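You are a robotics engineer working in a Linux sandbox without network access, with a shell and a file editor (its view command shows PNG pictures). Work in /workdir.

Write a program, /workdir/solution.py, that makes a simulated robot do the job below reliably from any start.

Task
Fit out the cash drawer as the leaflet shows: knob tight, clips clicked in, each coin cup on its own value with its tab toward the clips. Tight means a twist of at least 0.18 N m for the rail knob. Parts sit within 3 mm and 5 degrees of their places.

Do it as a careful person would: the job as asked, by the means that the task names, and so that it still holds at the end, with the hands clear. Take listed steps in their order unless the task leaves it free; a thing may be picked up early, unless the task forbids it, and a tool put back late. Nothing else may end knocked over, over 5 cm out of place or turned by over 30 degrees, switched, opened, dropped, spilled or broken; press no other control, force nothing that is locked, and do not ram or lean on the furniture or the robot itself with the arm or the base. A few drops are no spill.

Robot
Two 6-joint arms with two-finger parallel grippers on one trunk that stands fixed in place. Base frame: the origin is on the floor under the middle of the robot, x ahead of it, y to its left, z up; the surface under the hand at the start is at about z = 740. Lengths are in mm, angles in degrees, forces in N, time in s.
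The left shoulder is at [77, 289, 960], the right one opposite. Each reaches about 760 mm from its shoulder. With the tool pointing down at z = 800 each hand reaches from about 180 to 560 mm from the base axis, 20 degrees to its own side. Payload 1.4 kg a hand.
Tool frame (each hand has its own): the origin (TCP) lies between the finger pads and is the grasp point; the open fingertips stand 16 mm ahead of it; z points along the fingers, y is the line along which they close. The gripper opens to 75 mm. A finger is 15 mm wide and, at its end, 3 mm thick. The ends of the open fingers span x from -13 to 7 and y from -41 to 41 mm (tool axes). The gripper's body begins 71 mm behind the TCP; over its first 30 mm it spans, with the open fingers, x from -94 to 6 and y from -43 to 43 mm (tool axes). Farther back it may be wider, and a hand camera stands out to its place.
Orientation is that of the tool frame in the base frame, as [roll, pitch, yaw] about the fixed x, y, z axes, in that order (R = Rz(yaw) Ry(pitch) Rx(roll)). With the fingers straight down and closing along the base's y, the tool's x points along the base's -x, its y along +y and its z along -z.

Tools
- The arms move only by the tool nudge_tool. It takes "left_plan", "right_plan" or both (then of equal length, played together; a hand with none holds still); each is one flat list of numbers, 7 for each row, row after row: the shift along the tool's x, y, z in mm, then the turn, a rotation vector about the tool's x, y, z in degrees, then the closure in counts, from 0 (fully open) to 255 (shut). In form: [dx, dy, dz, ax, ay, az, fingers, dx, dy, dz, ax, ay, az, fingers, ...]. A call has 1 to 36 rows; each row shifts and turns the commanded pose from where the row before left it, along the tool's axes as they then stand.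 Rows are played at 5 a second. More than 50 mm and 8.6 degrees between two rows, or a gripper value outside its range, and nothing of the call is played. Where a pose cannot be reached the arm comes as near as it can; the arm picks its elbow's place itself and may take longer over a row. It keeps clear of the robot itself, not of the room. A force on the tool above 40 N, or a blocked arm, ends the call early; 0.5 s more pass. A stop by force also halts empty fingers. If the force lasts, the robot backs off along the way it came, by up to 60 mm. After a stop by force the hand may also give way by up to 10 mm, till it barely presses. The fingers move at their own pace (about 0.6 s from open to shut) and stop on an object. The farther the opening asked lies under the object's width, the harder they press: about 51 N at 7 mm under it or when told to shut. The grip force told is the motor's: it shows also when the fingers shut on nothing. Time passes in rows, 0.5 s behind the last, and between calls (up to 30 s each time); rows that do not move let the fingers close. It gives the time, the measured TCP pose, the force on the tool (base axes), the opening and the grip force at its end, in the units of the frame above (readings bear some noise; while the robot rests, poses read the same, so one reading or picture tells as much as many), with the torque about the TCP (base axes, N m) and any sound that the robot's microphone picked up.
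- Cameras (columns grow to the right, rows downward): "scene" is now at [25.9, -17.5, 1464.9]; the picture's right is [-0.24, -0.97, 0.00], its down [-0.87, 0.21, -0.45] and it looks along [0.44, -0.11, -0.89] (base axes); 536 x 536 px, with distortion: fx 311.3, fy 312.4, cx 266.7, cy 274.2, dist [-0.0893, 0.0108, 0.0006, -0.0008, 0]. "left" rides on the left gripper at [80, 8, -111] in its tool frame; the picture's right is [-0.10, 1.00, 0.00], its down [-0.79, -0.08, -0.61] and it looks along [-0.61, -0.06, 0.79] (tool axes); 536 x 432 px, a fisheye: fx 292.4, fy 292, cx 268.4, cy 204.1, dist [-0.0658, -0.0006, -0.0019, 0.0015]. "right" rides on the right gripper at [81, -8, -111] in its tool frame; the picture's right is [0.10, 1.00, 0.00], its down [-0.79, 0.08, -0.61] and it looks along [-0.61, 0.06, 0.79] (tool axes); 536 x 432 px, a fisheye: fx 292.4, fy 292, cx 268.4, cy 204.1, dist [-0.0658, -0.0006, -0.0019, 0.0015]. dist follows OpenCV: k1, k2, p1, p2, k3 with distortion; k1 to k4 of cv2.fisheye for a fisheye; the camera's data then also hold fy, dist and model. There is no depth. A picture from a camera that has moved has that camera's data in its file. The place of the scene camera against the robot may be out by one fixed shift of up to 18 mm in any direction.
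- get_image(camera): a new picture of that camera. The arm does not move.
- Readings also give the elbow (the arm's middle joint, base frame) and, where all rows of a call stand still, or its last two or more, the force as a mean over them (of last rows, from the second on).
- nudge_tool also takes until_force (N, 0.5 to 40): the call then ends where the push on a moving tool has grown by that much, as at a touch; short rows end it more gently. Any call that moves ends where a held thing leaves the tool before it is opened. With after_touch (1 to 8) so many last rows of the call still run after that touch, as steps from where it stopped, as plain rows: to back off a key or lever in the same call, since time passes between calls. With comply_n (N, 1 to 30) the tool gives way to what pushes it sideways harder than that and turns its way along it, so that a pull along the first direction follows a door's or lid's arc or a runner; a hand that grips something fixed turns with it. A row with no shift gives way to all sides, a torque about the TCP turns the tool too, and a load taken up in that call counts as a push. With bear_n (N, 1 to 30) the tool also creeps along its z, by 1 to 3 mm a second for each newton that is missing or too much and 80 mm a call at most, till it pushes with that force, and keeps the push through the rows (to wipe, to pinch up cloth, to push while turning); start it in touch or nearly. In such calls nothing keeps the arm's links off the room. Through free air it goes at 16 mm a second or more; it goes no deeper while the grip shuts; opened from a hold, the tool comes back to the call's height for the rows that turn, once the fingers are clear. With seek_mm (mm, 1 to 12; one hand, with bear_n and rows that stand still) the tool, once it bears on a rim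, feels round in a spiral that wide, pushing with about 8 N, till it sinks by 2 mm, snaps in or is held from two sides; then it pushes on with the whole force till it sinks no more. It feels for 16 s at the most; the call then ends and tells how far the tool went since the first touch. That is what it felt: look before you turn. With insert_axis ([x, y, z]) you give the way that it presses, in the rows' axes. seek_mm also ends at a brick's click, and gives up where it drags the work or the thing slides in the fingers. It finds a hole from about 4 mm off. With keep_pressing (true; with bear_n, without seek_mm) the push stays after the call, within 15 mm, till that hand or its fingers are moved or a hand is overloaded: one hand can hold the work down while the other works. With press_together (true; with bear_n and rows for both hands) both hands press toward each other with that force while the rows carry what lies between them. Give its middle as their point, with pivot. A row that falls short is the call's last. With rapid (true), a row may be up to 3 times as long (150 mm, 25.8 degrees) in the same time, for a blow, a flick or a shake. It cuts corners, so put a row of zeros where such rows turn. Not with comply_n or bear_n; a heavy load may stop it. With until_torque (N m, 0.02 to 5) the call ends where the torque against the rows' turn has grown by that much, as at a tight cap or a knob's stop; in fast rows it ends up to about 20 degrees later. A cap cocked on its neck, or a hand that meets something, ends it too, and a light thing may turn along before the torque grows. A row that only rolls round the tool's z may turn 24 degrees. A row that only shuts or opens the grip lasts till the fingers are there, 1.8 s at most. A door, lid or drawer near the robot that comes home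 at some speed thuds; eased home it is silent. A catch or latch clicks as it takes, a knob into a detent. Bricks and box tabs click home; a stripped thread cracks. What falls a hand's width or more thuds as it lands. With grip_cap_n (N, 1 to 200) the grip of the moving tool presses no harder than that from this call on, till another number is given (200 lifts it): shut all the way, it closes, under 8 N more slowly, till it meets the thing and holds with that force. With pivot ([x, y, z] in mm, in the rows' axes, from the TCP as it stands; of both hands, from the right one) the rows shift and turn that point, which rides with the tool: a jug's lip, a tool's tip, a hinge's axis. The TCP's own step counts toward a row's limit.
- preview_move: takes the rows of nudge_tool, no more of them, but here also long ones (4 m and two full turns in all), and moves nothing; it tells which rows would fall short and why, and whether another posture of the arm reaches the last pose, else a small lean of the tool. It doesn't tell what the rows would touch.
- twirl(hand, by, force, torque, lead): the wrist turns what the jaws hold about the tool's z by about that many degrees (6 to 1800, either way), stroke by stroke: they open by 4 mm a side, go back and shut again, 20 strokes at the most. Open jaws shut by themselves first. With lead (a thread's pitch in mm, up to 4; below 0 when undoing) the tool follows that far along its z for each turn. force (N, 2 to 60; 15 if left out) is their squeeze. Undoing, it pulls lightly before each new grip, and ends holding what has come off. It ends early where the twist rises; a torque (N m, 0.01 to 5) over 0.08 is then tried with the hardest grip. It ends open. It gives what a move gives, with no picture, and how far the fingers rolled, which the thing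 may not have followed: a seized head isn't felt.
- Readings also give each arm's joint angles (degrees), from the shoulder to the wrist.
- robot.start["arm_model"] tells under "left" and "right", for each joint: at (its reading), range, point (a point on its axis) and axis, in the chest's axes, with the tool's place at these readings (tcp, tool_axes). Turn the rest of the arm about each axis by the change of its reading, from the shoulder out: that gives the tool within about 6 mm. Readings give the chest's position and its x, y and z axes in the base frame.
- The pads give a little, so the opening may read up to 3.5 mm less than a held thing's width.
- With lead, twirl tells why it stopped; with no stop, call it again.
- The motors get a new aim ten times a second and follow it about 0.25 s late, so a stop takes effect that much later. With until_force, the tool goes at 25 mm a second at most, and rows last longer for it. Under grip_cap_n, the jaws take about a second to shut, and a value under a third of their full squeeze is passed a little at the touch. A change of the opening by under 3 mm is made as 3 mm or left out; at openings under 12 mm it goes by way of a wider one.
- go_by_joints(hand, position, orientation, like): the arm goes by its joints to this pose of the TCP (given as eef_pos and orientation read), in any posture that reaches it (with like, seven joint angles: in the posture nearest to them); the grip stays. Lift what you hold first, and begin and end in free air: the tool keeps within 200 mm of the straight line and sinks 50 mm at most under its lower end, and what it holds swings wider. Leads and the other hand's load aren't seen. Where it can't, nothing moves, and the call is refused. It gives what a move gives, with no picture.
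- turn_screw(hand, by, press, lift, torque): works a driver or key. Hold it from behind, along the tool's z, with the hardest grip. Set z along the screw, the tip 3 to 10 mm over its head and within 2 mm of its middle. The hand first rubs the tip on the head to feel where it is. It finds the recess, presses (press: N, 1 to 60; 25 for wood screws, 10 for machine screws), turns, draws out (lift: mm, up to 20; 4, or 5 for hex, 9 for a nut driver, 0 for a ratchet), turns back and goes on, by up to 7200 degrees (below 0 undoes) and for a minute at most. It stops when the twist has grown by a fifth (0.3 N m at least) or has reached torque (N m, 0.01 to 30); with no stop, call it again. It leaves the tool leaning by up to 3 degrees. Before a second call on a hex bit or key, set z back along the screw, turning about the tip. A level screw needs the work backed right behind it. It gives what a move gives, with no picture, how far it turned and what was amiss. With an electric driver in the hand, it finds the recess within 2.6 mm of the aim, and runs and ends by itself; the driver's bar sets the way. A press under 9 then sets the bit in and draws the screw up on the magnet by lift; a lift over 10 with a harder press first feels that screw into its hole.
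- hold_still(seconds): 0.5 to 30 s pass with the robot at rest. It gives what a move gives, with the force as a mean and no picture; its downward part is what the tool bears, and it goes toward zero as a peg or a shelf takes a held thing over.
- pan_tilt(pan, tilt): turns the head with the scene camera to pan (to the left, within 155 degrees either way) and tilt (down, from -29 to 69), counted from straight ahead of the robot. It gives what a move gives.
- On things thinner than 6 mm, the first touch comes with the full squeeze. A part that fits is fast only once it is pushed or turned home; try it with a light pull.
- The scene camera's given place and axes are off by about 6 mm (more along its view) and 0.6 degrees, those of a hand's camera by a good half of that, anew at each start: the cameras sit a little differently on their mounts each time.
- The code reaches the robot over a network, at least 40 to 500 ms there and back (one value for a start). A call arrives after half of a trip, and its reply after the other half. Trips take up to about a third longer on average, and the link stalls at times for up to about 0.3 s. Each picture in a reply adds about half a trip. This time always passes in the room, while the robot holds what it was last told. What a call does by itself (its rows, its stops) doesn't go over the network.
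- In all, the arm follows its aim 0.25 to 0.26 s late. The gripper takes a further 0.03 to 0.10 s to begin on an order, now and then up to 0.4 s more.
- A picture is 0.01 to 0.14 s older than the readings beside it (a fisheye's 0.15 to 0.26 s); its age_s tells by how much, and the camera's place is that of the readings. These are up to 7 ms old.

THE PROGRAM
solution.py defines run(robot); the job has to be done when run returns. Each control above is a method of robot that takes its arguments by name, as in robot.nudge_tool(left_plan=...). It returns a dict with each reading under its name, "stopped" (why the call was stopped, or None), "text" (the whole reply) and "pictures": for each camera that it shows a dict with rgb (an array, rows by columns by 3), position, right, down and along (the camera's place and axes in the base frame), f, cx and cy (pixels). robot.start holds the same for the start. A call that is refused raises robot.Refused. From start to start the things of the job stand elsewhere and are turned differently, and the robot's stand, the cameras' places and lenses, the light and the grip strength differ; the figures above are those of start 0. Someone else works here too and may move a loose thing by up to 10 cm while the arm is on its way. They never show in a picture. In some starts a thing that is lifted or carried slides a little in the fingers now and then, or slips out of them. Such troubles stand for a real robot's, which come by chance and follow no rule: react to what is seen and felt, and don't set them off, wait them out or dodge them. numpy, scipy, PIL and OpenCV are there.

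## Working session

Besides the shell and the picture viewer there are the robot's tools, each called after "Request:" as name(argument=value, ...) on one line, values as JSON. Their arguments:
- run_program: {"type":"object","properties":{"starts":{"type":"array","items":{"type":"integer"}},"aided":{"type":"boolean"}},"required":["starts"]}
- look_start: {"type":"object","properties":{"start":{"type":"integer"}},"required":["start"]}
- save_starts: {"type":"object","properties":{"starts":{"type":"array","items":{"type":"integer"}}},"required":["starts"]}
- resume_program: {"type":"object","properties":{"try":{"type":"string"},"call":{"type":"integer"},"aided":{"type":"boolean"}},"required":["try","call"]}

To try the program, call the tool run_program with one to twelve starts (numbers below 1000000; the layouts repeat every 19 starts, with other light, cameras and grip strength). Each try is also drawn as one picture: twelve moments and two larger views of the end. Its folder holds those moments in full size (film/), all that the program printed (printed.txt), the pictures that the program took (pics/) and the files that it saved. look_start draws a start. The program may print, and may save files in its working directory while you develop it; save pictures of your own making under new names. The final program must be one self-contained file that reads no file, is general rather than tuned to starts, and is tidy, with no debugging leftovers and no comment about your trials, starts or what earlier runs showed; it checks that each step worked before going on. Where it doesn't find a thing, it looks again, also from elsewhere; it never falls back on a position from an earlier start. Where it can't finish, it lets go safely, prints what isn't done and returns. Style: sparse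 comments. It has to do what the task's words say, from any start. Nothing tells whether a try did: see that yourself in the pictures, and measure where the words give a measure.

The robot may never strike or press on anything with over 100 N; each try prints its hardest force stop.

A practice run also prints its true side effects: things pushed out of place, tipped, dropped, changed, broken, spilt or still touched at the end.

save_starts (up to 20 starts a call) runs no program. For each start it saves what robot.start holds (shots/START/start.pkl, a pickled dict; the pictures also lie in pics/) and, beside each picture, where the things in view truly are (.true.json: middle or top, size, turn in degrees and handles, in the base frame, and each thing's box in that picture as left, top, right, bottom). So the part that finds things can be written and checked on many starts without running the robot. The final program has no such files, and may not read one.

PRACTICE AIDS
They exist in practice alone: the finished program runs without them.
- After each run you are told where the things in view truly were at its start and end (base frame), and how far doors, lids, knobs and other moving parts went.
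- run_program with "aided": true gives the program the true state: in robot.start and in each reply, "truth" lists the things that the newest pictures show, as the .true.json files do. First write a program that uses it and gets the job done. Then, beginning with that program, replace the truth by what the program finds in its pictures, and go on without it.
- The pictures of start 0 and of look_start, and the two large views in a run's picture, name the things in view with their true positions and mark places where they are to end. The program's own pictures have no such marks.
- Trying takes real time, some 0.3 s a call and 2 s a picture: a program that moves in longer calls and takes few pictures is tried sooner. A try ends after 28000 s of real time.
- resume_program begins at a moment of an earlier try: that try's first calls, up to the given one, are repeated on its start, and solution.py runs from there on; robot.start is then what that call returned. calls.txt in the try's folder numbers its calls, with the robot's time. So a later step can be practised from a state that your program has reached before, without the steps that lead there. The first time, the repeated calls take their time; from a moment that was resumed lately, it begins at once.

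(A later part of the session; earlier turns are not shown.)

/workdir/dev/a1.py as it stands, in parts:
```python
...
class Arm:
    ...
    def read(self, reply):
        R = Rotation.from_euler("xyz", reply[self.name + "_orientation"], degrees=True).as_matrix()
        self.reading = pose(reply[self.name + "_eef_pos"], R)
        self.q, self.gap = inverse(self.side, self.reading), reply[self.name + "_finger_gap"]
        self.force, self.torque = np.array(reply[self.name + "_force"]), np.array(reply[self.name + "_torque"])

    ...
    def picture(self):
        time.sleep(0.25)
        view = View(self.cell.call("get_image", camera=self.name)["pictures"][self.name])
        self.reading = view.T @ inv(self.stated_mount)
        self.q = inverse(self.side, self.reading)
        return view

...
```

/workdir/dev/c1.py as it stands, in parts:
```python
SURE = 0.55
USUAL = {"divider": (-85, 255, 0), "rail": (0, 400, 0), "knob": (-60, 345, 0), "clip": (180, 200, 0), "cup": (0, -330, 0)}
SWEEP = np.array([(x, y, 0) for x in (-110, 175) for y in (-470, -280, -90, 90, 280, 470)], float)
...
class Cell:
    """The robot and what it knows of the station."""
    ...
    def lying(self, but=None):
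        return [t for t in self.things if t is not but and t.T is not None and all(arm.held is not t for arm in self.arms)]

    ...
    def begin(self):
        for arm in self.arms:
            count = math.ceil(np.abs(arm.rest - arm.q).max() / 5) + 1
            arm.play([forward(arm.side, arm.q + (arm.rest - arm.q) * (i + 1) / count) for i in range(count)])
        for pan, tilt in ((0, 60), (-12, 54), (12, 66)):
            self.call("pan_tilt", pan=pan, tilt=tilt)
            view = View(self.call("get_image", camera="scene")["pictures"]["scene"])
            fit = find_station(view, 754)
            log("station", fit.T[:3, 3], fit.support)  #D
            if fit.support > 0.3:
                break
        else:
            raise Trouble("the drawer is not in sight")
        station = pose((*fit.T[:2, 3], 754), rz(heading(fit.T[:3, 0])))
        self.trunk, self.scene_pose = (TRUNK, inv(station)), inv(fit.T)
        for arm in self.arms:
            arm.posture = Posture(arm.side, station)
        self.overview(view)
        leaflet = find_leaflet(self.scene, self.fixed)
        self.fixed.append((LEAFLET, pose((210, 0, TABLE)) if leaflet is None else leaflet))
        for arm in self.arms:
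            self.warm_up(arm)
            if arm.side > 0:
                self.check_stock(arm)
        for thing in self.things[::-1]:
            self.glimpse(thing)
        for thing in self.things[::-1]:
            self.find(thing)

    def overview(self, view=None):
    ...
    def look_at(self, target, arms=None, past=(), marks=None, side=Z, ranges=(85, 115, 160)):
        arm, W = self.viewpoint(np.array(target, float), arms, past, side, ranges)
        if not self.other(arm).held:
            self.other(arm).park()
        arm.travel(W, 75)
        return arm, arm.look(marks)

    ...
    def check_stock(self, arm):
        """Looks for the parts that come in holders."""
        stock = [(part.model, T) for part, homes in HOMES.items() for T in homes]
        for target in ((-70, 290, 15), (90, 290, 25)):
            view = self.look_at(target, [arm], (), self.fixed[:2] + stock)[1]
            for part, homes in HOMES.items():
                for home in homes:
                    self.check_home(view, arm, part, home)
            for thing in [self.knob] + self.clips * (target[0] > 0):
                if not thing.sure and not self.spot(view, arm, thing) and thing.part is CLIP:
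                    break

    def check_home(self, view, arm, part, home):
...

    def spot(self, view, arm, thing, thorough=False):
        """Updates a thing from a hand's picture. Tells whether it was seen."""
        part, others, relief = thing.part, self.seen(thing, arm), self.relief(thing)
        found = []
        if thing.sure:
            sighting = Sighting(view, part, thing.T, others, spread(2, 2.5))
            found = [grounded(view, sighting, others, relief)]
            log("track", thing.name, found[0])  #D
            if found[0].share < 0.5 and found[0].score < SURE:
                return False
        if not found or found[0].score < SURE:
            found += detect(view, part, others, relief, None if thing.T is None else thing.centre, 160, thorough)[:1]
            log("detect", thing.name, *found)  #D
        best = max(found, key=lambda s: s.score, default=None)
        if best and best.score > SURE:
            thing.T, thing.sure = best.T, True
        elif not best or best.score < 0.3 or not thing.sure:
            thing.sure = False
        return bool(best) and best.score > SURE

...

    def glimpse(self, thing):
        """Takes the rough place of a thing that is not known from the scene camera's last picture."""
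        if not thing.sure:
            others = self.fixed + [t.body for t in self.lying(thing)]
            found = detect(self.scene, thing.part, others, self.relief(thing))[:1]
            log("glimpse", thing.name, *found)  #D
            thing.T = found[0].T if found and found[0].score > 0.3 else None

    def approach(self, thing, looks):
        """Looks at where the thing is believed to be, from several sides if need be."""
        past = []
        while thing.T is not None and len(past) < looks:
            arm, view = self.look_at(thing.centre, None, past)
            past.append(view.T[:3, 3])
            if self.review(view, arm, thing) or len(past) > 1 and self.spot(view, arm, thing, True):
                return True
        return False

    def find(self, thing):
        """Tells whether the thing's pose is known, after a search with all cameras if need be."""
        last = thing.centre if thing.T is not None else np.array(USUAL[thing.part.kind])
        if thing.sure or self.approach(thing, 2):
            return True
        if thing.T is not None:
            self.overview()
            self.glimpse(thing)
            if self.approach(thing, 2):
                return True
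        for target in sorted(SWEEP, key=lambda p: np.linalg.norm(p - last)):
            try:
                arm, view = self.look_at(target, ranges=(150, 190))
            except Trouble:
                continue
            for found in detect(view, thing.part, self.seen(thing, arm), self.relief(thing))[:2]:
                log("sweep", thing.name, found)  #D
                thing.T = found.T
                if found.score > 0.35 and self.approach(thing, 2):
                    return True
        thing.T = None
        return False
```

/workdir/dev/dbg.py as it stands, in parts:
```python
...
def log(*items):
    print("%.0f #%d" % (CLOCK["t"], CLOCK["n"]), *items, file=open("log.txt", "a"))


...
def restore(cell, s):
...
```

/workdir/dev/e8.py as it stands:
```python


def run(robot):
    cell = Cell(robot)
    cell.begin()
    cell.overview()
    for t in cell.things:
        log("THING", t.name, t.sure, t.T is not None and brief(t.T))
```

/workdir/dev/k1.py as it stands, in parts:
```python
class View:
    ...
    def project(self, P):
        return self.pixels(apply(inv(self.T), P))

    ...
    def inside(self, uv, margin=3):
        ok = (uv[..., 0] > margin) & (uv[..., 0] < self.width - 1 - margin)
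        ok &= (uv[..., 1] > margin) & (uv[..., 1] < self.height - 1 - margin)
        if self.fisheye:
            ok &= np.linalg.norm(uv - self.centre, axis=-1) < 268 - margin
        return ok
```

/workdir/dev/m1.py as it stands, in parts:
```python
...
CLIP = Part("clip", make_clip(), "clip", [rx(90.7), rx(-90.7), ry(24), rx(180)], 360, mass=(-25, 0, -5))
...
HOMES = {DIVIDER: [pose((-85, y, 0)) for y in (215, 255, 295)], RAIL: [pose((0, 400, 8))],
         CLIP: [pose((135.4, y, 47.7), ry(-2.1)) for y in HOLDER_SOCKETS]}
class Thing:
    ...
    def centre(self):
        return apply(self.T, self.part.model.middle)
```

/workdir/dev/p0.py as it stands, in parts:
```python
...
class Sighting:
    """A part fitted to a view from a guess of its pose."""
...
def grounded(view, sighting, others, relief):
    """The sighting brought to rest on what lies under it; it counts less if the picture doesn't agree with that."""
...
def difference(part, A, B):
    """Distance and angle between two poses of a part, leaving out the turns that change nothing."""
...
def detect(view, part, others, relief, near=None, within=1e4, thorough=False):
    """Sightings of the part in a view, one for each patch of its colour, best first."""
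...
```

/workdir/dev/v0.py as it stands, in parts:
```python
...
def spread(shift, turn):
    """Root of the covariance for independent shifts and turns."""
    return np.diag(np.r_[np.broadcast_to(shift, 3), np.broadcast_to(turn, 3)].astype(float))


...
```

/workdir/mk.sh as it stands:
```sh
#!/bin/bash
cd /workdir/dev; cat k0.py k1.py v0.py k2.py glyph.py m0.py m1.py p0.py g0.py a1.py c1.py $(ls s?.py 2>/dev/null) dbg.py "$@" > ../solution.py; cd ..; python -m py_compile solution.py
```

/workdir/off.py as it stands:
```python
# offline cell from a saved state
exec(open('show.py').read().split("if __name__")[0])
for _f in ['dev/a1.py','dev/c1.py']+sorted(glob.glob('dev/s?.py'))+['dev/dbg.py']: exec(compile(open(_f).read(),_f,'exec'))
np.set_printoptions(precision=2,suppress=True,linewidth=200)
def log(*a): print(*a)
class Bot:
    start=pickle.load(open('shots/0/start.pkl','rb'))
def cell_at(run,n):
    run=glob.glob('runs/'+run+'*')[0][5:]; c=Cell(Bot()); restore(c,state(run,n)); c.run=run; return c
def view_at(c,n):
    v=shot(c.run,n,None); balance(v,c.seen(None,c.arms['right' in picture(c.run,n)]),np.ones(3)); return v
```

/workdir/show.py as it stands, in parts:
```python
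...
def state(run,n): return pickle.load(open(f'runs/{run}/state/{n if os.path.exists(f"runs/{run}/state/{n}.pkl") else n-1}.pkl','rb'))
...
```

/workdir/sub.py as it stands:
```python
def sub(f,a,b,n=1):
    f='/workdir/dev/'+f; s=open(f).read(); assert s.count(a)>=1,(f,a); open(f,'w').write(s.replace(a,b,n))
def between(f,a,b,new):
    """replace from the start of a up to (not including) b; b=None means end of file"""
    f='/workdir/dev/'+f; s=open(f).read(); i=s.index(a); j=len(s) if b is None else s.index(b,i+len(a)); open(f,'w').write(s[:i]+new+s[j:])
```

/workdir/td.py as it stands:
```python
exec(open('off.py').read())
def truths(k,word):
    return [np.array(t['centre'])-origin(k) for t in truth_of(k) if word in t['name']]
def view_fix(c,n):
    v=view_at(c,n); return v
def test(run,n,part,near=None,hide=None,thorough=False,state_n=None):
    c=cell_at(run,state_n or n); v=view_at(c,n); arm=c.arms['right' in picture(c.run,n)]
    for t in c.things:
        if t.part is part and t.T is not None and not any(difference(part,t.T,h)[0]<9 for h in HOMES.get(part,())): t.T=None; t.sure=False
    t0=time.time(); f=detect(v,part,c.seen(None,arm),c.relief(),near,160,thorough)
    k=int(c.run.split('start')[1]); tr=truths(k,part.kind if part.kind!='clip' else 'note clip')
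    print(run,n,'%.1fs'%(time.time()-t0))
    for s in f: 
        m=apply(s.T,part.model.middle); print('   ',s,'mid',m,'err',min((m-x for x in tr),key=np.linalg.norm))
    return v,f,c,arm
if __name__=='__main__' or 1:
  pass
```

View /workdir/v/a.png

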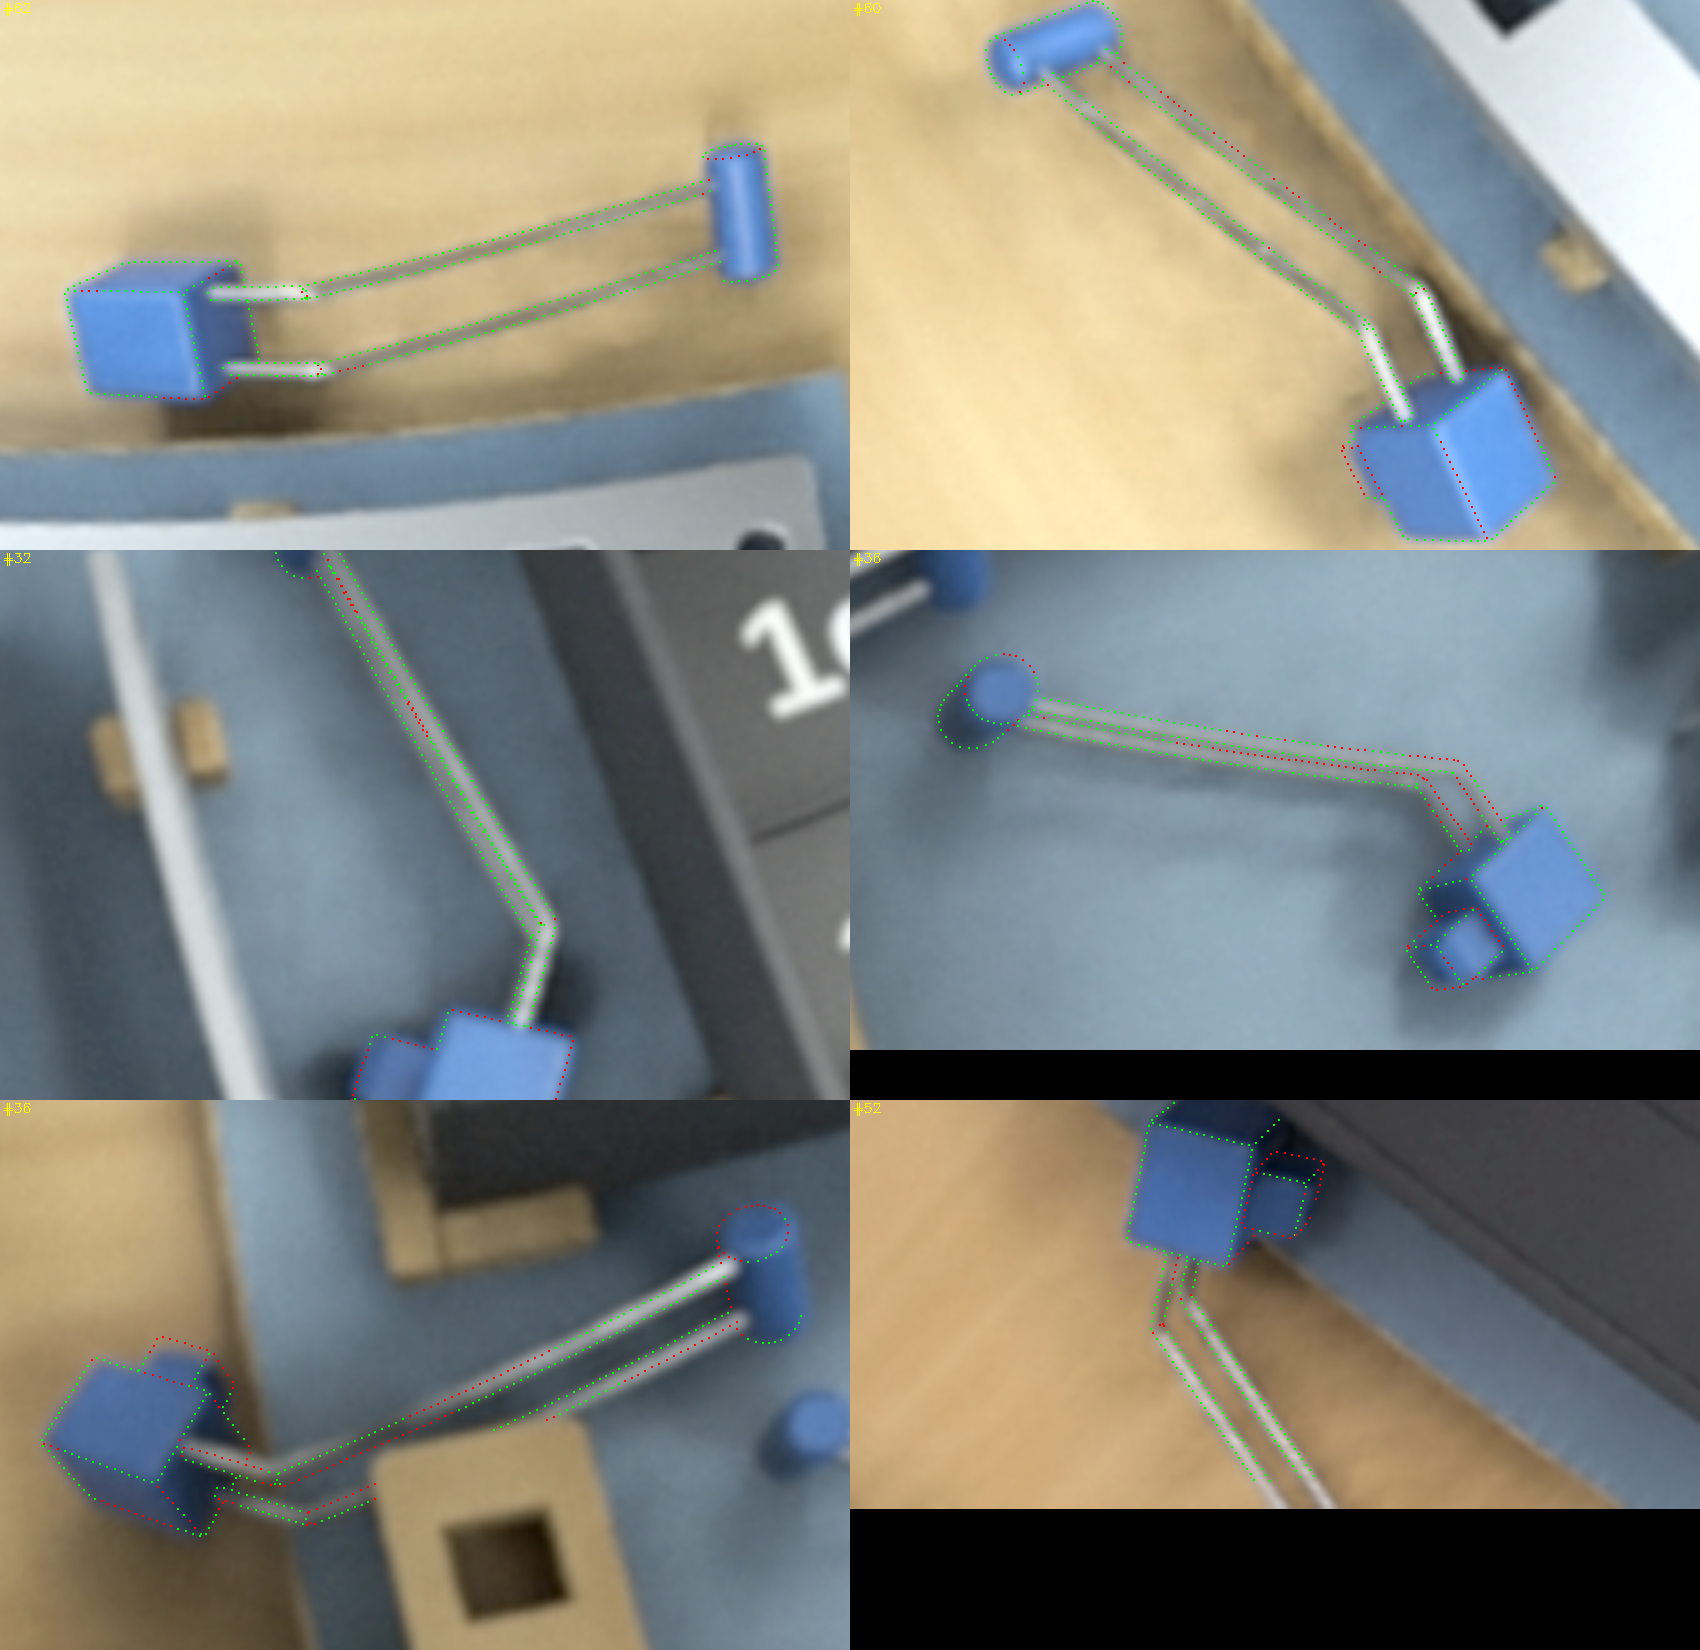

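```bash
cd /workdir && python - <<'E'
from sub import *
between('c1.py','''    def spot(self''','''    def glimpse''','''    def spot(self, view, arm, thing, doubt=0):
        """Updates a thing from a hand's picture and tells whether it was seen. The more doubt, the more poses are tried."""
        part, others, relief = thing.part, self.seen(thing, arm), self.relief(thing)
        found = []
        if thing.sure:
            found = [grounded(view, Sighting(view, part, thing.T, others, spread(2, 2.5)), others, relief)]
            log("track", thing.name, found[0])  #D
            if found[0].share < 0.6 and not doubt:
                return False
        if not found or found[0].score < (0.85 if doubt else 0.65):
            found += detect(view, part, others, relief, None if thing.T is None else thing.centre, 160, doubt > 1)[:1]
            log("detect", thing.name, *found)  #D
        best = max(found, key=lambda s: s.score + 0.03 * (s is found[0]), default=None)
        if best and best.score > SURE:
            thing.T, thing.sure = best.T, best.fit.seen > 35
            return thing.sure
        if not best or best.score < 0.35:
            thing.sure = False
        return False

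    def review(self, view, arm, thing, doubt=1):
        """Updates the thing and the loose things around it. Tells whether the thing was seen."""
        seen = self.spot(view, arm, thing, doubt)
        for other in self.lying(thing):
            if not other.done and view.inside(view.project(other.centre), 30):
                if np.linalg.norm(other.centre - thing.centre) < (115 if other.sure else 170):
                    self.spot(view, arm, other)
        return seen

''')
between('c1.py','''    def glimpse''',None,'''    def glimpse(self, thing):
        """Takes the rough place of a thing from the scene camera's last picture."""
        others = self.fixed + [t.body for t in self.lying(thing)]
        found = detect(self.scene, thing.part, others, self.relief(thing))[:1]
        log("glimpse", thing.name, *found)  #D
        thing.T = found[0].T if found and found[0].score > 0.3 else None

    def approach(self, thing):
        """Looks at where the thing is believed to be, from a second side if need be."""
        past = []
        while thing.T is not None and len(past) < 2:
            try:
                arm, view = self.look_at(thing.centre, None, past)
            except Trouble:
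                break
            past.append(view.T[:3, 3])
            if self.review(view, arm, thing, len(past)):
                return True
        return False

    def find(self, thing, fresh=False):
        """Tells whether the thing's pose is known, after a search with all cameras if need be."""
        last = np.array(USUAL[thing.part.kind]) if thing.T is None else thing.centre
        if thing.sure or self.approach(thing):
            return True
        if not fresh:
            self.overview()
        self.glimpse(thing)
        if self.approach(thing):
            return True
        for target in sorted(SWEEP, key=lambda p: np.linalg.norm(p - last)):
            try:
                arm, view = self.look_at(target, ranges=(150, 190))
            except Trouble:
                continue
            for found in detect(view, thing.part, self.seen(thing, arm), self.relief(thing))[:2]:
                log("sweep", thing.name, found)  #D
                thing.T = found.T
                if found.score > 0.4 and self.approach(thing):
                    return True
        thing.T = None
        return False
''')
sub('c1.py','''        for thing in self.things[::-1]:
            self.glimpse(thing)
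        for thing in self.things[::-1]:
            self.find(thing)
''','''        for cup in self.cups.values():
            self.glimpse(cup)
        for thing in self.things[::-1]:
            self.find(thing, True)
''')
sub('c1.py','''            for thing in [self.knob] + self.clips * (target[0] > 0):
                if not thing.sure and not self.spot(view, arm, thing) and thing.part is CLIP:
                    break
''','''        for thing in [self.knob] + self.clips:
            if not thing.sure and not self.spot(view, arm, thing) and thing.part is CLIP:
                break
''')
E
./mk.sh e8.py
```

```text
(no output)
```

Request:
run_program(starts=[0,1,2,3,5,6,7,8,9,11,13,14], aided=true)

```text
start 0: the program ran to its end; ended at 97 s after 44 calls; force stops 0; side effects: none; picture: runs/023_start0/film.png
truly, at the start (base frame, mm): note divider middle [290.0, 75.0, 774.0], turned -90.0 degrees; note divider middle [290.0, 115.0, 774.0], turned -90.0 degrees; note divider middle [290.0, 155.0, 774.0], turned -90.0 degrees; clip rail middle [375.0, 260.0, 767.0], turned 0.0 degrees; coin cup middle [522.0, -579.0, 778.0], turned -105.0 degrees; coin cup middle [334.0, -622.0, 763.0], turned -179.0 degrees; coin cup middle [427.0, -503.0, 780.0], turned 66.0 degrees; coin cup middle [255.0, -375.0, 780.0], turned -90.0 degrees; coin cup middle [331.0, -403.0, 780.0], turned -17.0 degrees; coin cup middle [524.0, -355.0, 780.0], turned -64.0 degrees; coin cup middle [255.0, -480.0, 780.0], turned -90.0 degrees; coin cup middle [420.0, -404.0, 780.0], turned 83.0 degrees; rail knob middle [285.0, 205.0, 767.0], turned -90.0 degrees; note clip middle [475.0, 204.0, 787.0], turned -90.0 degrees; note clip middle [474.0, 160.0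, 787.0], turned -90.0 degrees; note clip middle [475.0, 116.0, 787.0], turned -90.0 degrees
truly, at the end (base frame, mm): note divider middle [290.0, 75.0, 774.0], turned -90.0 degrees; note divider middle [290.0, 115.0, 774.0], turned -90.0 degrees; note divider middle [290.0, 155.0, 774.0], turned -90.0 degrees; clip rail middle [375.0, 260.0, 767.0], turned 0.0 degrees; coin cup middle [522.0, -579.0, 778.0], turned -105.0 degrees; coin cup middle [334.0, -622.0, 763.0], turned -179.0 degrees; coin cup middle [427.0, -503.0, 780.0], turned 66.0 degrees; coin cup middle [255.0, -375.0, 780.0], turned -90.0 degrees; coin cup middle [331.0, -403.0, 780.0], turned -17.0 degrees; coin cup middle [524.0, -355.0, 780.0], turned -64.0 degrees; coin cup middle [255.0, -480.0, 780.0], turned -90.0 degrees; coin cup middle [420.0, -404.0, 780.0], turned 83.0 degrees; rail knob middle [285.0, 205.0, 767.0], turned -90.0 degrees; note clip middle [475.0, 204.0, 787.0], turned -90.0 degrees; note clip middle [474.0, 160.0, 787.0], turned -90.0 degrees; note clip middle [475.0, 116.0, 787.0], turned -90.0 degrees

start 1: the program ran to its end; ended at 67 s after 33 calls; force stops 0; side effects: none; picture: runs/023_start1/film.png
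truly, at the start (base frame, mm): note divider middle [240.0, 75.0, 774.0], turned -90.0 degrees; note divider middle [240.0, 115.0, 774.0], turned -90.0 degrees; note divider middle [240.0, 155.0, 774.0], turned -90.0 degrees; clip rail middle [325.0, 260.0, 767.0], turned 0.0 degrees; coin cup middle [354.0, -466.0, 780.0], turned 178.0 degrees; coin cup middle [389.0, -586.0, 776.0], turned -13.0 degrees; coin cup middle [445.0, -480.0, 780.0], turned -90.0 degrees; coin cup middle [205.0, -375.0, 780.0], turned -90.0 degrees; coin cup middle [207.0, -587.0, 776.0], turned 71.0 degrees; coin cup middle [484.0, -379.0, 780.0], turned -53.0 degrees; coin cup middle [205.0, -480.0, 780.0], turned -90.0 degrees; coin cup middle [365.0, -375.0, 780.0], turned -90.0 degrees; rail knob middle [331.0, 44.0, 767.0], turned -157.0 degrees; note clip middle [425.0, 204.0, 787.0], turned -90.0 degrees; note clip middle [424.0, 160.0, 787.0], turned -90.0 degrees; note clip middle [425.0, 116.0, 787.0], turned -90.0 degrees
truly, at the end (base frame, mm): note divider middle [240.0, 75.0, 774.0], turned -90.0 degrees; note divider middle [240.0, 115.0, 774.0], turned -90.0 degrees; note divider middle [240.0, 155.0, 774.0], turned -90.0 degrees; clip rail middle [325.0, 260.0, 767.0], turned 0.0 degrees; coin cup middle [354.0, -466.0, 780.0], turned 178.0 degrees; coin cup middle [389.0, -586.0, 776.0], turned -13.0 degrees; coin cup middle [445.0, -480.0, 780.0], turned -90.0 degrees; coin cup middle [205.0, -375.0, 780.0], turned -90.0 degrees; coin cup middle [207.0, -587.0, 776.0], turned 71.0 degrees; coin cup middle [484.0, -379.0, 780.0], turned -53.0 degrees; coin cup middle [205.0, -480.0, 780.0], turned -90.0 degrees; coin cup middle [365.0, -375.0, 780.0], turned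 -90.0 degrees; rail knob middle [331.0, 44.0, 767.0], turned -157.0 degrees; note clip middle [425.0, 204.0, 787.0], turned -90.0 degrees; note clip middle [424.0, 160.0, 787.0], turned -90.0 degrees; note clip middle [425.0, 116.0, 787.0], turned -90.0 degrees

start 2: the program ran to its end; ended at 135 s after 46 calls; force stops 0; side effects: none; picture: runs/023_start2/film.png
truly, at the start (base frame, mm): note divider middle [390.0, 225.0, 774.0], turned -90.0 degrees; note divider middle [390.0, 265.0, 774.0], turned -90.0 degrees; note divider middle [390.0, 305.0, 774.0], turned -90.0 degrees; clip rail middle [475.0, 410.0, 767.0], turned 0.0 degrees; coin cup middle [515.0, -330.0, 780.0], turned -90.0 degrees; coin cup middle [424.0, -211.0, 780.0], turned 88.0 degrees; coin cup middle [509.0, -200.0, 780.0], turned 27.0 degrees; coin cup middle [355.0, -225.0, 780.0], turned -90.0 degrees; coin cup middle [442.0, -356.0, 780.0], turned -173.0 degrees; coin cup middle [546.0, -433.0, 777.0], turned -31.0 degrees; coin cup middle [355.0, -330.0, 780.0], turned -90.0 degrees; coin cup middle [622.0, -218.0, 780.0], turned 88.0 degrees; rail knob middle [418.0, 192.0, 767.0], turned 174.0 degrees; note clip middle [575.0, 354.0, 787.0], turned -90.0 degrees; note clip middle [574.0, 310.0, 787.0], turned -90.0 degrees; note clip middle [575.0, 266.0, 787.0], turned -90.0 degrees
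truly, at the end (base frame, mm): note divider middle [390.0, 225.0, 774.0], turned -90.0 degrees; note divider middle [390.0, 265.0, 774.0], turned -90.0 degrees; note divider middle [390.0, 305.0, 774.0], turned -90.0 degrees; clip rail middle [475.0, 410.0, 767.0], turned 0.0 degrees; coin cup middle [515.0, -330.0, 780.0], turned -90.0 degrees; coin cup middle [424.0, -211.0, 780.0], turned 88.0 degrees; coin cup middle [509.0, -200.0, 780.0], turned 27.0 degrees; coin cup middle [355.0, -225.0, 780.0], turned -90.0 degrees; coin cup middle [442.0, -356.0, 780.0], turned -173.0 degrees; coin cup middle [546.0, -433.0, 777.0], turned -31.0 degrees; coin cup middle [355.0, -330.0, 780.0], turned -90.0 degrees; coin cup middle [622.0, -218.0, 780.0], turned 88.0 degrees; rail knob middle [418.0, 192.0, 767.0], turned 174.0 degrees; note clip middle [575.0, 354.0, 787.0], turned -90.0 degrees; note clip middle [574.0, 310.0, 787.0], turned -90.0 degrees; note clip middle [575.0, 266.0, 787.0], turned -90.0 degrees

start 3: the program ran to its end; ended at 58 s after 29 calls; force stops 0; side effects: none; picture: runs/023_start3/film.png
truly, at the start (base frame, mm): note divider middle [340.0, 175.0, 774.0], turned -90.0 degrees; note divider middle [340.0, 215.0, 774.0], turned -90.0 degrees; note divider middle [340.0, 255.0, 774.0], turned -90.0 degrees; clip rail middle [425.0, 360.0, 767.0], turned 0.0 degrees; coin cup middle [471.0, -424.0, 780.0], turned 101.0 degrees; coin cup middle [385.0, -275.0, 780.0], turned -90.0 degrees; coin cup middle [567.0, -385.0, 780.0], turned -11.0 degrees; coin cup middle [305.0, -275.0, 780.0], turned -90.0 degrees; coin cup middle [299.0, -487.0, 775.0], turned -178.0 degrees; coin cup middle [547.0, -303.0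, 780.0], turned -27.0 degrees; coin cup middle [305.0, -380.0, 780.0], turned -90.0 degrees; coin cup middle [465.0, -275.0, 780.0], turned -90.0 degrees; rail knob middle [388.0, 316.0, 767.0], turned -5.0 degrees; note clip middle [525.0, 304.0, 787.0], turned -90.0 degrees; note clip middle [524.0, 260.0, 787.0], turned -90.0 degrees; note clip middle [525.0, 216.0, 787.0], turned -90.0 degrees
truly, at the end (base frame, mm): note divider middle [340.0, 175.0, 774.0], turned -90.0 degrees; note divider middle [340.0, 215.0, 774.0], turned -90.0 degrees; note divider middle [340.0, 255.0, 774.0], turned -90.0 degrees; clip rail middle [425.0, 360.0, 767.0], turned 0.0 degrees; coin cup middle [471.0, -424.0, 780.0], turned 101.0 degrees; coin cup middle [385.0, -275.0, 780.0], turned -90.0 degrees; coin cup middle [567.0, -385.0, 780.0], turned -11.0 degrees; coin cup middle [305.0, -275.0, 780.0], turned -90.0 degrees; coin cup middle [299.0, -487.0, 775.0], turned -178.0 degrees; coin cup middle [547.0, -303.0, 780.0], turned -27.0 degrees; coin cup middle [305.0, -380.0, 780.0], turned -90.0 degrees; coin cup middle [465.0, -275.0, 780.0], turned -90.0 degrees; rail knob middle [388.0, 316.0, 767.0], turned -5.0 degrees; note clip middle [525.0, 304.0, 787.0], turned -90.0 degrees; note clip middle [524.0, 260.0, 787.0], turned -90.0 degrees; note clip middle [525.0, 216.0, 787.0], turned -90.0 degrees

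start 5: the program ran to its end; ended at 124 s after 44 calls; force stops 0; side effects: none; picture: runs/023_start5/film.png
truly, at the start (base frame, mm): note divider middle [390.0, 225.0, 774.0], turned -90.0 degrees; note divider middle [390.0, 265.0, 774.0], turned -90.0 degrees; note divider middle [390.0, 305.0, 774.0], turned -90.0 degrees; clip rail middle [475.0, 410.0, 767.0], turned 0.0 degrees; coin cup middle [515.0, -330.0, 780.0], turned -90.0 degrees; coin cup middle [422.0, -232.0, 780.0], turned 75.0 degrees; coin cup middle [658.0, -368.0, 776.0], turned 4.0 degrees; coin cup middle [563.0, -420.0, 780.0], turned -84.0 degrees; coin cup middle [435.0, -330.0, 780.0], turned -90.0 degrees; coin cup middle [461.0, -435.0, 777.0], turned -115.0 degrees; coin cup middle [361.0, -410.0, 780.0], turned 79.0 degrees; coin cup middle [558.0, -219.0, 780.0], turned -92.0 degrees; rail knob middle [407.0, 350.0, 767.0], turned -29.0 degrees; note clip middle [653.0, 110.0, 758.0], turned 6.0 degrees; note clip middle [574.0, 310.0, 787.0], turned -90.0 degrees; note clip middle [575.0, 266.0, 787.0], turned -90.0 degrees
truly, at the end (base frame, mm): note divider middle [390.0, 225.0, 774.0], turned -90.0 degrees; note divider middle [390.0, 265.0, 774.0], turned -90.0 degrees; note divider middle [390.0, 305.0, 774.0], turned -90.0 degrees; clip rail middle [475.0, 410.0, 767.0], turned 0.0 degrees; coin cup middle [515.0, -330.0, 780.0], turned -90.0 degrees; coin cup middle [422.0, -232.0, 780.0], turned 75.0 degrees; coin cup middle [658.0, -368.0, 776.0], turned 4.0 degrees; coin cup middle [563.0, -420.0, 780.0], turned -84.0 degrees; coin cup middle [435.0, -330.0, 780.0], turned -90.0 degrees; coin cup middle [461.0, -435.0, 777.0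], turned -115.0 degrees; coin cup middle [361.0, -410.0, 780.0], turned 79.0 degrees; coin cup middle [558.0, -219.0, 780.0], turned -92.0 degrees; rail knob middle [407.0, 350.0, 767.0], turned -29.0 degrees; note clip middle [653.0, 110.0, 758.0], turned 6.0 degrees; note clip middle [574.0, 310.0, 787.0], turned -90.0 degrees; note clip middle [575.0, 266.0, 787.0], turned -90.0 degrees

start 6: the program ran to its end; ended at 70 s after 38 calls; force stops 0; side effects: none; picture: runs/023_start6/film.png
truly, at the start (base frame, mm): note divider middle [240.0, 175.0, 774.0], turned -90.0 degrees; note divider middle [240.0, 215.0, 774.0], turned -90.0 degrees; note divider middle [240.0, 255.0, 774.0], turned -90.0 degrees; clip rail middle [325.0, 360.0, 767.0], turned 0.0 degrees; coin cup middle [395.0, -387.0, 780.0], turned -157.0 degrees; coin cup middle [282.0, -314.0, 780.0], turned -130.0 degrees; coin cup middle [432.0, -484.0, 777.0], turned -113.0 degrees; coin cup middle [205.0, -275.0, 780.0], turned -90.0 degrees; coin cup middle [299.0, -523.0, 763.0], turned 174.0 degrees; coin cup middle [479.0, -277.0, 780.0], turned -172.0 degrees; coin cup middle [216.0, -438.0, 780.0], turned -62.0 degrees; coin cup middle [365.0, -275.0, 780.0], turned -90.0 degrees; rail knob middle [235.0, 305.0, 767.0], turned -90.0 degrees; note clip middle [425.0, 304.0, 787.0], turned -90.0 degrees; note clip middle [424.0, 260.0, 787.0], turned -90.0 degrees; note clip middle [425.0, 216.0, 787.0], turned -90.0 degrees
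truly, at the end (base frame, mm): note divider middle [240.0, 175.0, 774.0], turned -90.0 degrees; note divider middle [240.0, 215.0, 774.0], turned -90.0 degrees; note divider middle [240.0, 255.0, 774.0], turned -90.0 degrees; clip rail middle [325.0, 360.0, 767.0], turned 0.0 degrees; coin cup middle [395.0, -387.0, 780.0], turned -157.0 degrees; coin cup middle [282.0, -314.0, 780.0], turned -130.0 degrees; coin cup middle [432.0, -484.0, 777.0], turned -113.0 degrees; coin cup middle [205.0, -275.0, 780.0], turned -90.0 degrees; coin cup middle [299.0, -523.0, 763.0], turned 174.0 degrees; coin cup middle [479.0, -277.0, 780.0], turned -172.0 degrees; coin cup middle [216.0, -438.0, 780.0], turned -62.0 degrees; coin cup middle [365.0, -275.0, 780.0], turned -90.0 degrees; rail knob middle [235.0, 305.0, 767.0], turned -90.0 degrees; note clip middle [425.0, 304.0, 787.0], turned -90.0 degrees; note clip middle [424.0, 260.0, 787.0], turned -90.0 degrees; note clip middle [425.0, 216.0, 787.0], turned -90.0 degrees

start 7: the program ran to its end; ended at 66 s after 29 calls; force stops 0; side effects: none; picture: runs/023_start7/film.png
truly, at the start (base frame, mm): note divider middle [390.0, 175.0, 774.0], turned -90.0 degrees; note divider middle [390.0, 215.0, 774.0], turned -90.0 degrees; note divider middle [390.0, 255.0, 774.0], turned -90.0 degrees; clip rail middle [475.0, 360.0, 767.0], turned 0.0 degrees; coin cup middle [515.0, -380.0, 780.0], turned -90.0 degrees; coin cup middle [440.0, -303.0, 780.0], turned -4.0 degrees; coin cup middle [436.0, -486.0, 776.0], turned 50.0 degrees; coin cup middle [355.0, -275.0, 780.0], turned -90.0 degrees; coin cup middle [394.0, -382.0, 780.0], turned -161.0 degrees; coin cup middle [591.0,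 -307.0, 780.0], turned -73.0 degrees; coin cup middle [613.0, -404.0, 780.0], turned -3.0 degrees; coin cup middle [515.0, -275.0, 780.0], turned -90.0 degrees; rail knob middle [385.0, 305.0, 767.0], turned -90.0 degrees; note clip middle [575.0, 304.0, 787.0], turned -90.0 degrees; note clip middle [574.0, 260.0, 787.0], turned -90.0 degrees; note clip middle [575.0, 216.0, 787.0], turned -90.0 degrees
truly, at the end (base frame, mm): note divider middle [390.0, 175.0, 774.0], turned -90.0 degrees; note divider middle [390.0, 215.0, 774.0], turned -90.0 degrees; note divider middle [390.0, 255.0, 774.0], turned -90.0 degrees; clip rail middle [475.0, 360.0, 767.0], turned 0.0 degrees; coin cup middle [515.0, -380.0, 780.0], turned -90.0 degrees; coin cup middle [440.0, -303.0, 780.0], turned -4.0 degrees; coin cup middle [436.0, -486.0, 776.0], turned 50.0 degrees; coin cup middle [355.0, -275.0, 780.0], turned -90.0 degrees; coin cup middle [394.0, -382.0, 780.0], turned -161.0 degrees; coin cup middle [591.0, -307.0, 780.0], turned -73.0 degrees; coin cup middle [613.0, -404.0, 780.0], turned -3.0 degrees; coin cup middle [515.0, -275.0, 780.0], turned -90.0 degrees; rail knob middle [385.0, 305.0, 767.0], turned -90.0 degrees; note clip middle [575.0, 304.0, 787.0], turned -90.0 degrees; note clip middle [574.0, 260.0, 787.0], turned -90.0 degrees; note clip middle [575.0, 216.0, 787.0], turned -90.0 degrees

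start 8: the program ran to its end; ended at 105 s after 40 calls; force stops 0; side effects: none; picture: runs/023_start8/film.png
truly, at the start (base frame, mm): note divider middle [340.0, 125.0, 774.0], turned -90.0 degrees; note divider middle [340.0, 165.0, 774.0], turned -90.0 degrees; note divider middle [340.0, 205.0, 774.0], turned -90.0 degrees; clip rail middle [425.0, 310.0, 767.0], turned 0.0 degrees; coin cup middle [435.0, -532.0, 777.0], turned 22.0 degrees; coin cup middle [385.0, -325.0, 780.0], turned -90.0 degrees; coin cup middle [545.0, -430.0, 780.0], turned -90.0 degrees; coin cup middle [306.0, -304.0, 780.0], turned -52.0 degrees; coin cup middle [385.0, -430.0, 780.0], turned -90.0 degrees; coin cup middle [475.0, -327.0, 780.0], turned -135.0 degrees; coin cup middle [300.0, -483.0, 780.0], turned 126.0 degrees; coin cup middle [604.0, -506.0, 777.0], turned -7.0 degrees; rail knob middle [434.0, 218.0, 767.0], turned 82.0 degrees; note clip middle [525.0, 254.0, 787.0], turned -90.0 degrees; note clip middle [524.0, 210.0, 787.0], turned -90.0 degrees; note clip middle [459.0, 115.0, 764.0], turned -50.0 degrees
truly, at the end (base frame, mm): note divider middle [340.0, 125.0, 774.0], turned -90.0 degrees; note divider middle [340.0, 165.0, 774.0], turned -90.0 degrees; note divider middle [340.0, 205.0, 774.0], turned -90.0 degrees; clip rail middle [425.0, 310.0, 767.0], turned 0.0 degrees; coin cup middle [435.0, -532.0, 777.0], turned 22.0 degrees; coin cup middle [397.0, -297.0, 780.0], turned -89.0 degrees; coin cup middle [545.0, -430.0, 780.0], turned -90.0 degrees; coin cup middle [306.0, -304.0, 780.0], turned -52.0 degrees; coin cup middle [385.0, -430.0, 780.0], turned -90.0 degrees; coin cup middle [475.0, -327.0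, 780.0], turned -135.0 degrees; coin cup middle [300.0, -483.0, 780.0], turned 126.0 degrees; coin cup middle [604.0, -506.0, 777.0], turned -7.0 degrees; rail knob middle [434.0, 218.0, 767.0], turned 82.0 degrees; note clip middle [525.0, 254.0, 787.0], turned -90.0 degrees; note clip middle [524.0, 210.0, 787.0], turned -90.0 degrees; note clip middle [459.0, 115.0, 764.0], turned -50.0 degrees

start 9: the program ran to its end; ended at 177 s after 69 calls; force stops 0; side effects: none; picture: runs/023_start9/film.png
truly, at the start (base frame, mm): note divider middle [340.0, 75.0, 774.0], turned -90.0 degrees; note divider middle [340.0, 115.0, 774.0], turned -90.0 degrees; note divider middle [340.0, 155.0, 774.0], turned -90.0 degrees; clip rail middle [425.0, 260.0, 767.0], turned 0.0 degrees; coin cup middle [580.0, -363.0, 780.0], turned -53.0 degrees; coin cup middle [342.0, -581.0, 778.0], turned 85.0 degrees; coin cup middle [567.0, -514.0, 780.0], turned -143.0 degrees; coin cup middle [305.0, -375.0, 780.0], turned -90.0 degrees; coin cup middle [371.0, -455.0, 780.0], turned -92.0 degrees; coin cup middle [455.0, -587.0, 776.0], turned -52.0 degrees; coin cup middle [305.0, -480.0, 780.0], turned -90.0 degrees; coin cup middle [420.0, -350.0, 780.0], turned 118.0 degrees; rail knob middle [295.0, 216.0, 767.0], turned -22.0 degrees; note clip middle [525.0, 204.0, 787.0], turned -90.0 degrees; note clip middle [524.0, 160.0, 787.0], turned -90.0 degrees; note clip middle [525.0, 116.0, 787.0], turned -90.0 degrees
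truly, at the end (base frame, mm): note divider middle [340.0, 75.0, 774.0], turned -90.0 degrees; note divider middle [340.0, 115.0, 774.0], turned -90.0 degrees; note divider middle [340.0, 155.0, 774.0], turned -90.0 degrees; clip rail middle [425.0, 260.0, 767.0], turned 0.0 degrees; coin cup middle [580.0, -363.0, 780.0], turned -53.0 degrees; coin cup middle [342.0, -581.0, 778.0], turned 85.0 degrees; coin cup middle [567.0, -514.0, 780.0], turned -143.0 degrees; coin cup middle [305.0, -375.0, 780.0], turned -90.0 degrees; coin cup middle [371.0, -455.0, 780.0], turned -92.0 degrees; coin cup middle [455.0, -587.0, 776.0], turned -52.0 degrees; coin cup middle [305.0, -480.0, 780.0], turned -90.0 degrees; coin cup middle [420.0, -350.0, 780.0], turned 118.0 degrees; rail knob middle [295.0, 216.0, 767.0], turned -22.0 degrees; note clip middle [525.0, 204.0, 787.0], turned -90.0 degrees; note clip middle [524.0, 160.0, 787.0], turned -90.0 degrees; note clip middle [525.0, 116.0, 787.0], turned -90.0 degrees

start 11: the program ran to its end; ended at 77 s after 31 calls; force stops 0; side effects: none; picture: runs/023_start11/film.png
truly, at the start (base frame, mm): note divider middle [340.0, 225.0, 774.0], turned -90.0 degrees; note divider middle [340.0, 265.0, 774.0], turned -90.0 degrees; note divider middle [340.0, 305.0, 774.0], turned -90.0 degrees; clip rail middle [425.0, 410.0, 767.0], turned 0.0 degrees; coin cup middle [465.0, -330.0, 780.0], turned -90.0 degrees; coin cup middle [550.0, -398.0, 780.0], turned -134.0 degrees; coin cup middle [461.0, -435.0, 777.0], turned -82.0 degrees; coin cup middle [305.0, -225.0, 780.0], turned -90.0 degrees; coin cup middle [385.0, -330.0, 780.0], turned -90.0 degrees; coin cup middle [558.0, -217.0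, 780.0], turned 158.0 degrees; coin cup middle [309.0, -371.0, 780.0], turned 108.0 degrees; coin cup middle [415.0, -222.0, 780.0], turned 66.0 degrees; rail knob middle [445.0, 338.0, 767.0], turned 87.0 degrees; note clip middle [525.0, 354.0, 787.0], turned -90.0 degrees; note clip middle [524.0, 310.0, 787.0], turned -90.0 degrees; note clip middle [525.0, 266.0, 787.0], turned -90.0 degrees
truly, at the end (base frame, mm): note divider middle [340.0, 225.0, 774.0], turned -90.0 degrees; note divider middle [340.0, 265.0, 774.0], turned -90.0 degrees; note divider middle [340.0, 305.0, 774.0], turned -90.0 degrees; clip rail middle [425.0, 410.0, 767.0], turned 0.0 degrees; coin cup middle [465.0, -330.0, 780.0], turned -90.0 degrees; coin cup middle [550.0, -398.0, 780.0], turned -134.0 degrees; coin cup middle [461.0, -435.0, 777.0], turned -82.0 degrees; coin cup middle [305.0, -225.0, 780.0], turned -90.0 degrees; coin cup middle [385.0, -330.0, 780.0], turned -90.0 degrees; coin cup middle [558.0, -217.0, 780.0], turned 158.0 degrees; coin cup middle [309.0, -371.0, 780.0], turned 108.0 degrees; coin cup middle [415.0, -222.0, 780.0], turned 66.0 degrees; rail knob middle [445.0, 338.0, 767.0], turned 87.0 degrees; note clip middle [525.0, 354.0, 787.0], turned -90.0 degrees; note clip middle [524.0, 310.0, 787.0], turned -90.0 degrees; note clip middle [525.0, 266.0, 787.0], turned -90.0 degrees

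start 13: the program ran to its end; ended at 61 s after 31 calls; force stops 0; side effects: none; picture: runs/023_start13/film.png
truly, at the start (base frame, mm): note divider middle [290.0, 125.0, 774.0], turned -90.0 degrees; note divider middle [290.0, 165.0, 774.0], turned -90.0 degrees; note divider middle [290.0, 205.0, 774.0], turned -90.0 degrees; clip rail middle [375.0, 310.0, 767.0], turned 0.0 degrees; coin cup middle [526.0, -510.0, 780.0], turned 173.0 degrees; coin cup middle [335.0, -325.0, 780.0], turned -90.0 degrees; coin cup middle [424.0, -536.0, 776.0], turned 129.0 degrees; coin cup middle [298.0, -520.0, 780.0], turned 34.0 degrees; coin cup middle [352.0, -430.0, 780.0], turned -150.0 degrees; coin cup middle [536.0, -343.0, 780.0], turned 169.0 degrees; coin cup middle [257.0, -325.0, 780.0], turned 128.0 degrees; coin cup middle [449.0, -389.0, 780.0], turned -104.0 degrees; rail knob middle [384.0, 237.0, 767.0], turned -161.0 degrees; note clip middle [475.0, 254.0, 787.0], turned -90.0 degrees; note clip middle [474.0, 210.0, 787.0], turned -90.0 degrees; note clip middle [475.0, 166.0, 787.0], turned -90.0 degrees
truly, at the end (base frame, mm): note divider middle [290.0, 125.0, 774.0], turned -90.0 degrees; note divider middle [290.0, 165.0, 774.0], turned -90.0 degrees; note divider middle [290.0, 205.0, 774.0], turned -90.0 degrees; clip rail middle [375.0, 310.0, 767.0], turned 0.0 degrees; coin cup middle [526.0, -510.0, 780.0], turned 173.0 degrees; coin cup middle [335.0, -325.0, 780.0], turned -90.0 degrees; coin cup middle [424.0, -536.0, 776.0], turned 129.0 degrees; coin cup middle [298.0, -520.0, 780.0], turned 34.0 degrees; coin cup middle [352.0, -430.0, 780.0], turned -150.0 degrees; coin cup middle [536.0,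 -343.0, 780.0], turned 169.0 degrees; coin cup middle [257.0, -325.0, 780.0], turned 128.0 degrees; coin cup middle [422.0, -324.0, 780.0], turned -103.0 degrees; rail knob middle [384.0, 237.0, 767.0], turned -161.0 degrees; note clip middle [475.0, 254.0, 787.0], turned -90.0 degrees; note clip middle [474.0, 210.0, 787.0], turned -90.0 degrees; note clip middle [475.0, 166.0, 787.0], turned -90.0 degrees

start 14: the program ran to its end; ended at 90 s after 38 calls; force stops 0; side effects: none; picture: runs/023_start14/film.png
truly, at the start (base frame, mm): note divider middle [340.0, 225.0, 774.0], turned -90.0 degrees; note divider middle [340.0, 265.0, 774.0], turned -90.0 degrees; note divider middle [340.0, 305.0, 774.0], turned -90.0 degrees; clip rail middle [425.0, 410.0, 767.0], turned 0.0 degrees; coin cup middle [465.0, -330.0, 780.0], turned -90.0 degrees; coin cup middle [435.0, -226.0, 780.0], turned 44.0 degrees; coin cup middle [558.0, -321.0, 780.0], turned -146.0 degrees; coin cup middle [307.0, -241.0, 780.0], turned 66.0 degrees; coin cup middle [506.0, -417.0, 780.0], turned -77.0 degrees; coin cup middle [545.0, -225.0, 780.0], turned -90.0 degrees; coin cup middle [309.0, -436.0, 776.0], turned -10.0 degrees; coin cup middle [376.0, -341.0, 780.0], turned 155.0 degrees; rail knob middle [448.0, 325.0, 767.0], turned -2.0 degrees; note clip middle [525.0, 354.0, 787.0], turned -90.0 degrees; note clip middle [524.0, 310.0, 787.0], turned -90.0 degrees; note clip middle [600.0, 222.0, 759.0], turned 3.0 degrees
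truly, at the end (base frame, mm): note divider middle [340.0, 225.0, 774.0], turned -90.0 degrees; note divider middle [340.0, 265.0, 774.0], turned -90.0 degrees; note divider middle [340.0, 305.0, 774.0], turned -90.0 degrees; clip rail middle [425.0, 410.0, 767.0], turned 0.0 degrees; coin cup middle [465.0, -330.0, 780.0], turned -90.0 degrees; coin cup middle [435.0, -226.0, 780.0], turned 44.0 degrees; coin cup middle [558.0, -321.0, 780.0], turned -146.0 degrees; coin cup middle [307.0, -241.0, 780.0], turned 66.0 degrees; coin cup middle [506.0, -417.0, 780.0], turned -77.0 degrees; coin cup middle [545.0, -225.0, 780.0], turned -90.0 degrees; coin cup middle [309.0, -436.0, 776.0], turned -10.0 degrees; coin cup middle [376.0, -341.0, 780.0], turned 155.0 degrees; rail knob middle [448.0, 325.0, 767.0], turned -2.0 degrees; note clip middle [525.0, 354.0, 787.0], turned -90.0 degrees; note clip middle [524.0, 310.0, 787.0], turned -90.0 degrees; note clip middle [600.0, 222.0, 759.0], turned 3.0 degrees
```

```bash
cd /workdir && cat > cmp.py <<'E'
__name__='x'
exec(open('td.py').read())
def last(run): return max(int(f.split('/')[-1][:-4]) for f in glob.glob(f'runs/{run}/state/*.pkl'))
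for d in sorted(sum((glob.glob('runs/'+a+'*') for a in sys.argv[1:]),[]),key=lambda d:int(d.split('start')[1])):
    run=d[5:]; k=int(run.split('start')[1]); c=Cell(Bot()); restore(c,state(run,last(run))); out=[]
    for t in c.things:
        if not t.sure: out.append(t.name+' UNSURE'); continue
        tr=truths(k,{'clip':'note clip','rail':'clip rail'}.get(t.part.kind,t.part.kind)); e=min((t.centre-x for x in tr),key=np.linalg.norm)
        home=any(difference(t.part,t.T,h)[0]<3 for h in HOMES.get(t.part,()))
        if np.linalg.norm(e)>2.5 and not home or t.part is CLIP and not home:
            out.append('%s %s up%s err %s'%(t.name,t.centre.round(0),t.T[2,:3].round(2),e.round(0) if np.linalg.norm(e)<(20 if t.part is CLIP else 200) else '?'))
    print(run,'\n      '.join(out))
E
python cmp.py 023
```

```text
023_start0 clip [104. 450.  -4.] up[-0.4  -0.51  0.76] err ?
023_start1 
023_start2 clip [158. 176.   5.] up[-0.27 -0.95  0.15] err ?
023_start3 clip [174. 184.   4.] up[ 0.08 -0.99  0.13] err ?
023_start5 clip [182.  99.  -0.] up[-0.21 -0.92  0.32] err [ 4. -1. -4.]
023_start6 clip [136. 192.   8.] up[ 0.02 -1.    0.  ] err ?
023_start7 
023_start8 clip [ 33. 205.   9.] up[-0.02 -1.   -0.01] err [-1. -0. -1.]
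      clip [177.  -5.   3.] up[ 0.12 -0.99  0.  ] err ?
      grey cup [ -28. -207.   26.] up[ 0.01 -0.    1.  ] err [12. 28.  0.]
      purple cup [ 180. -414.   18.] up[-0.04  0.31  0.95] err [ 1.  2. -5.]
023_start9 clip UNSURE
      grey cup [ -82. -438.   23.] up[ 0.02 -0.38  0.93] err [ 1.  3. -1.]
023_start11 clip [-24. 191.  10.] up[-0.01 -1.   -0.01] err ?
023_start13 
023_start14 clip [176. 211.   4.] up[-0.33 -0.9   0.3 ] err [ 1. -1. -1.]
      orange cup [  84. -428.   24.] up[ 0.02 -0.01  1.  ] err [ 3. -1. -2.]
```

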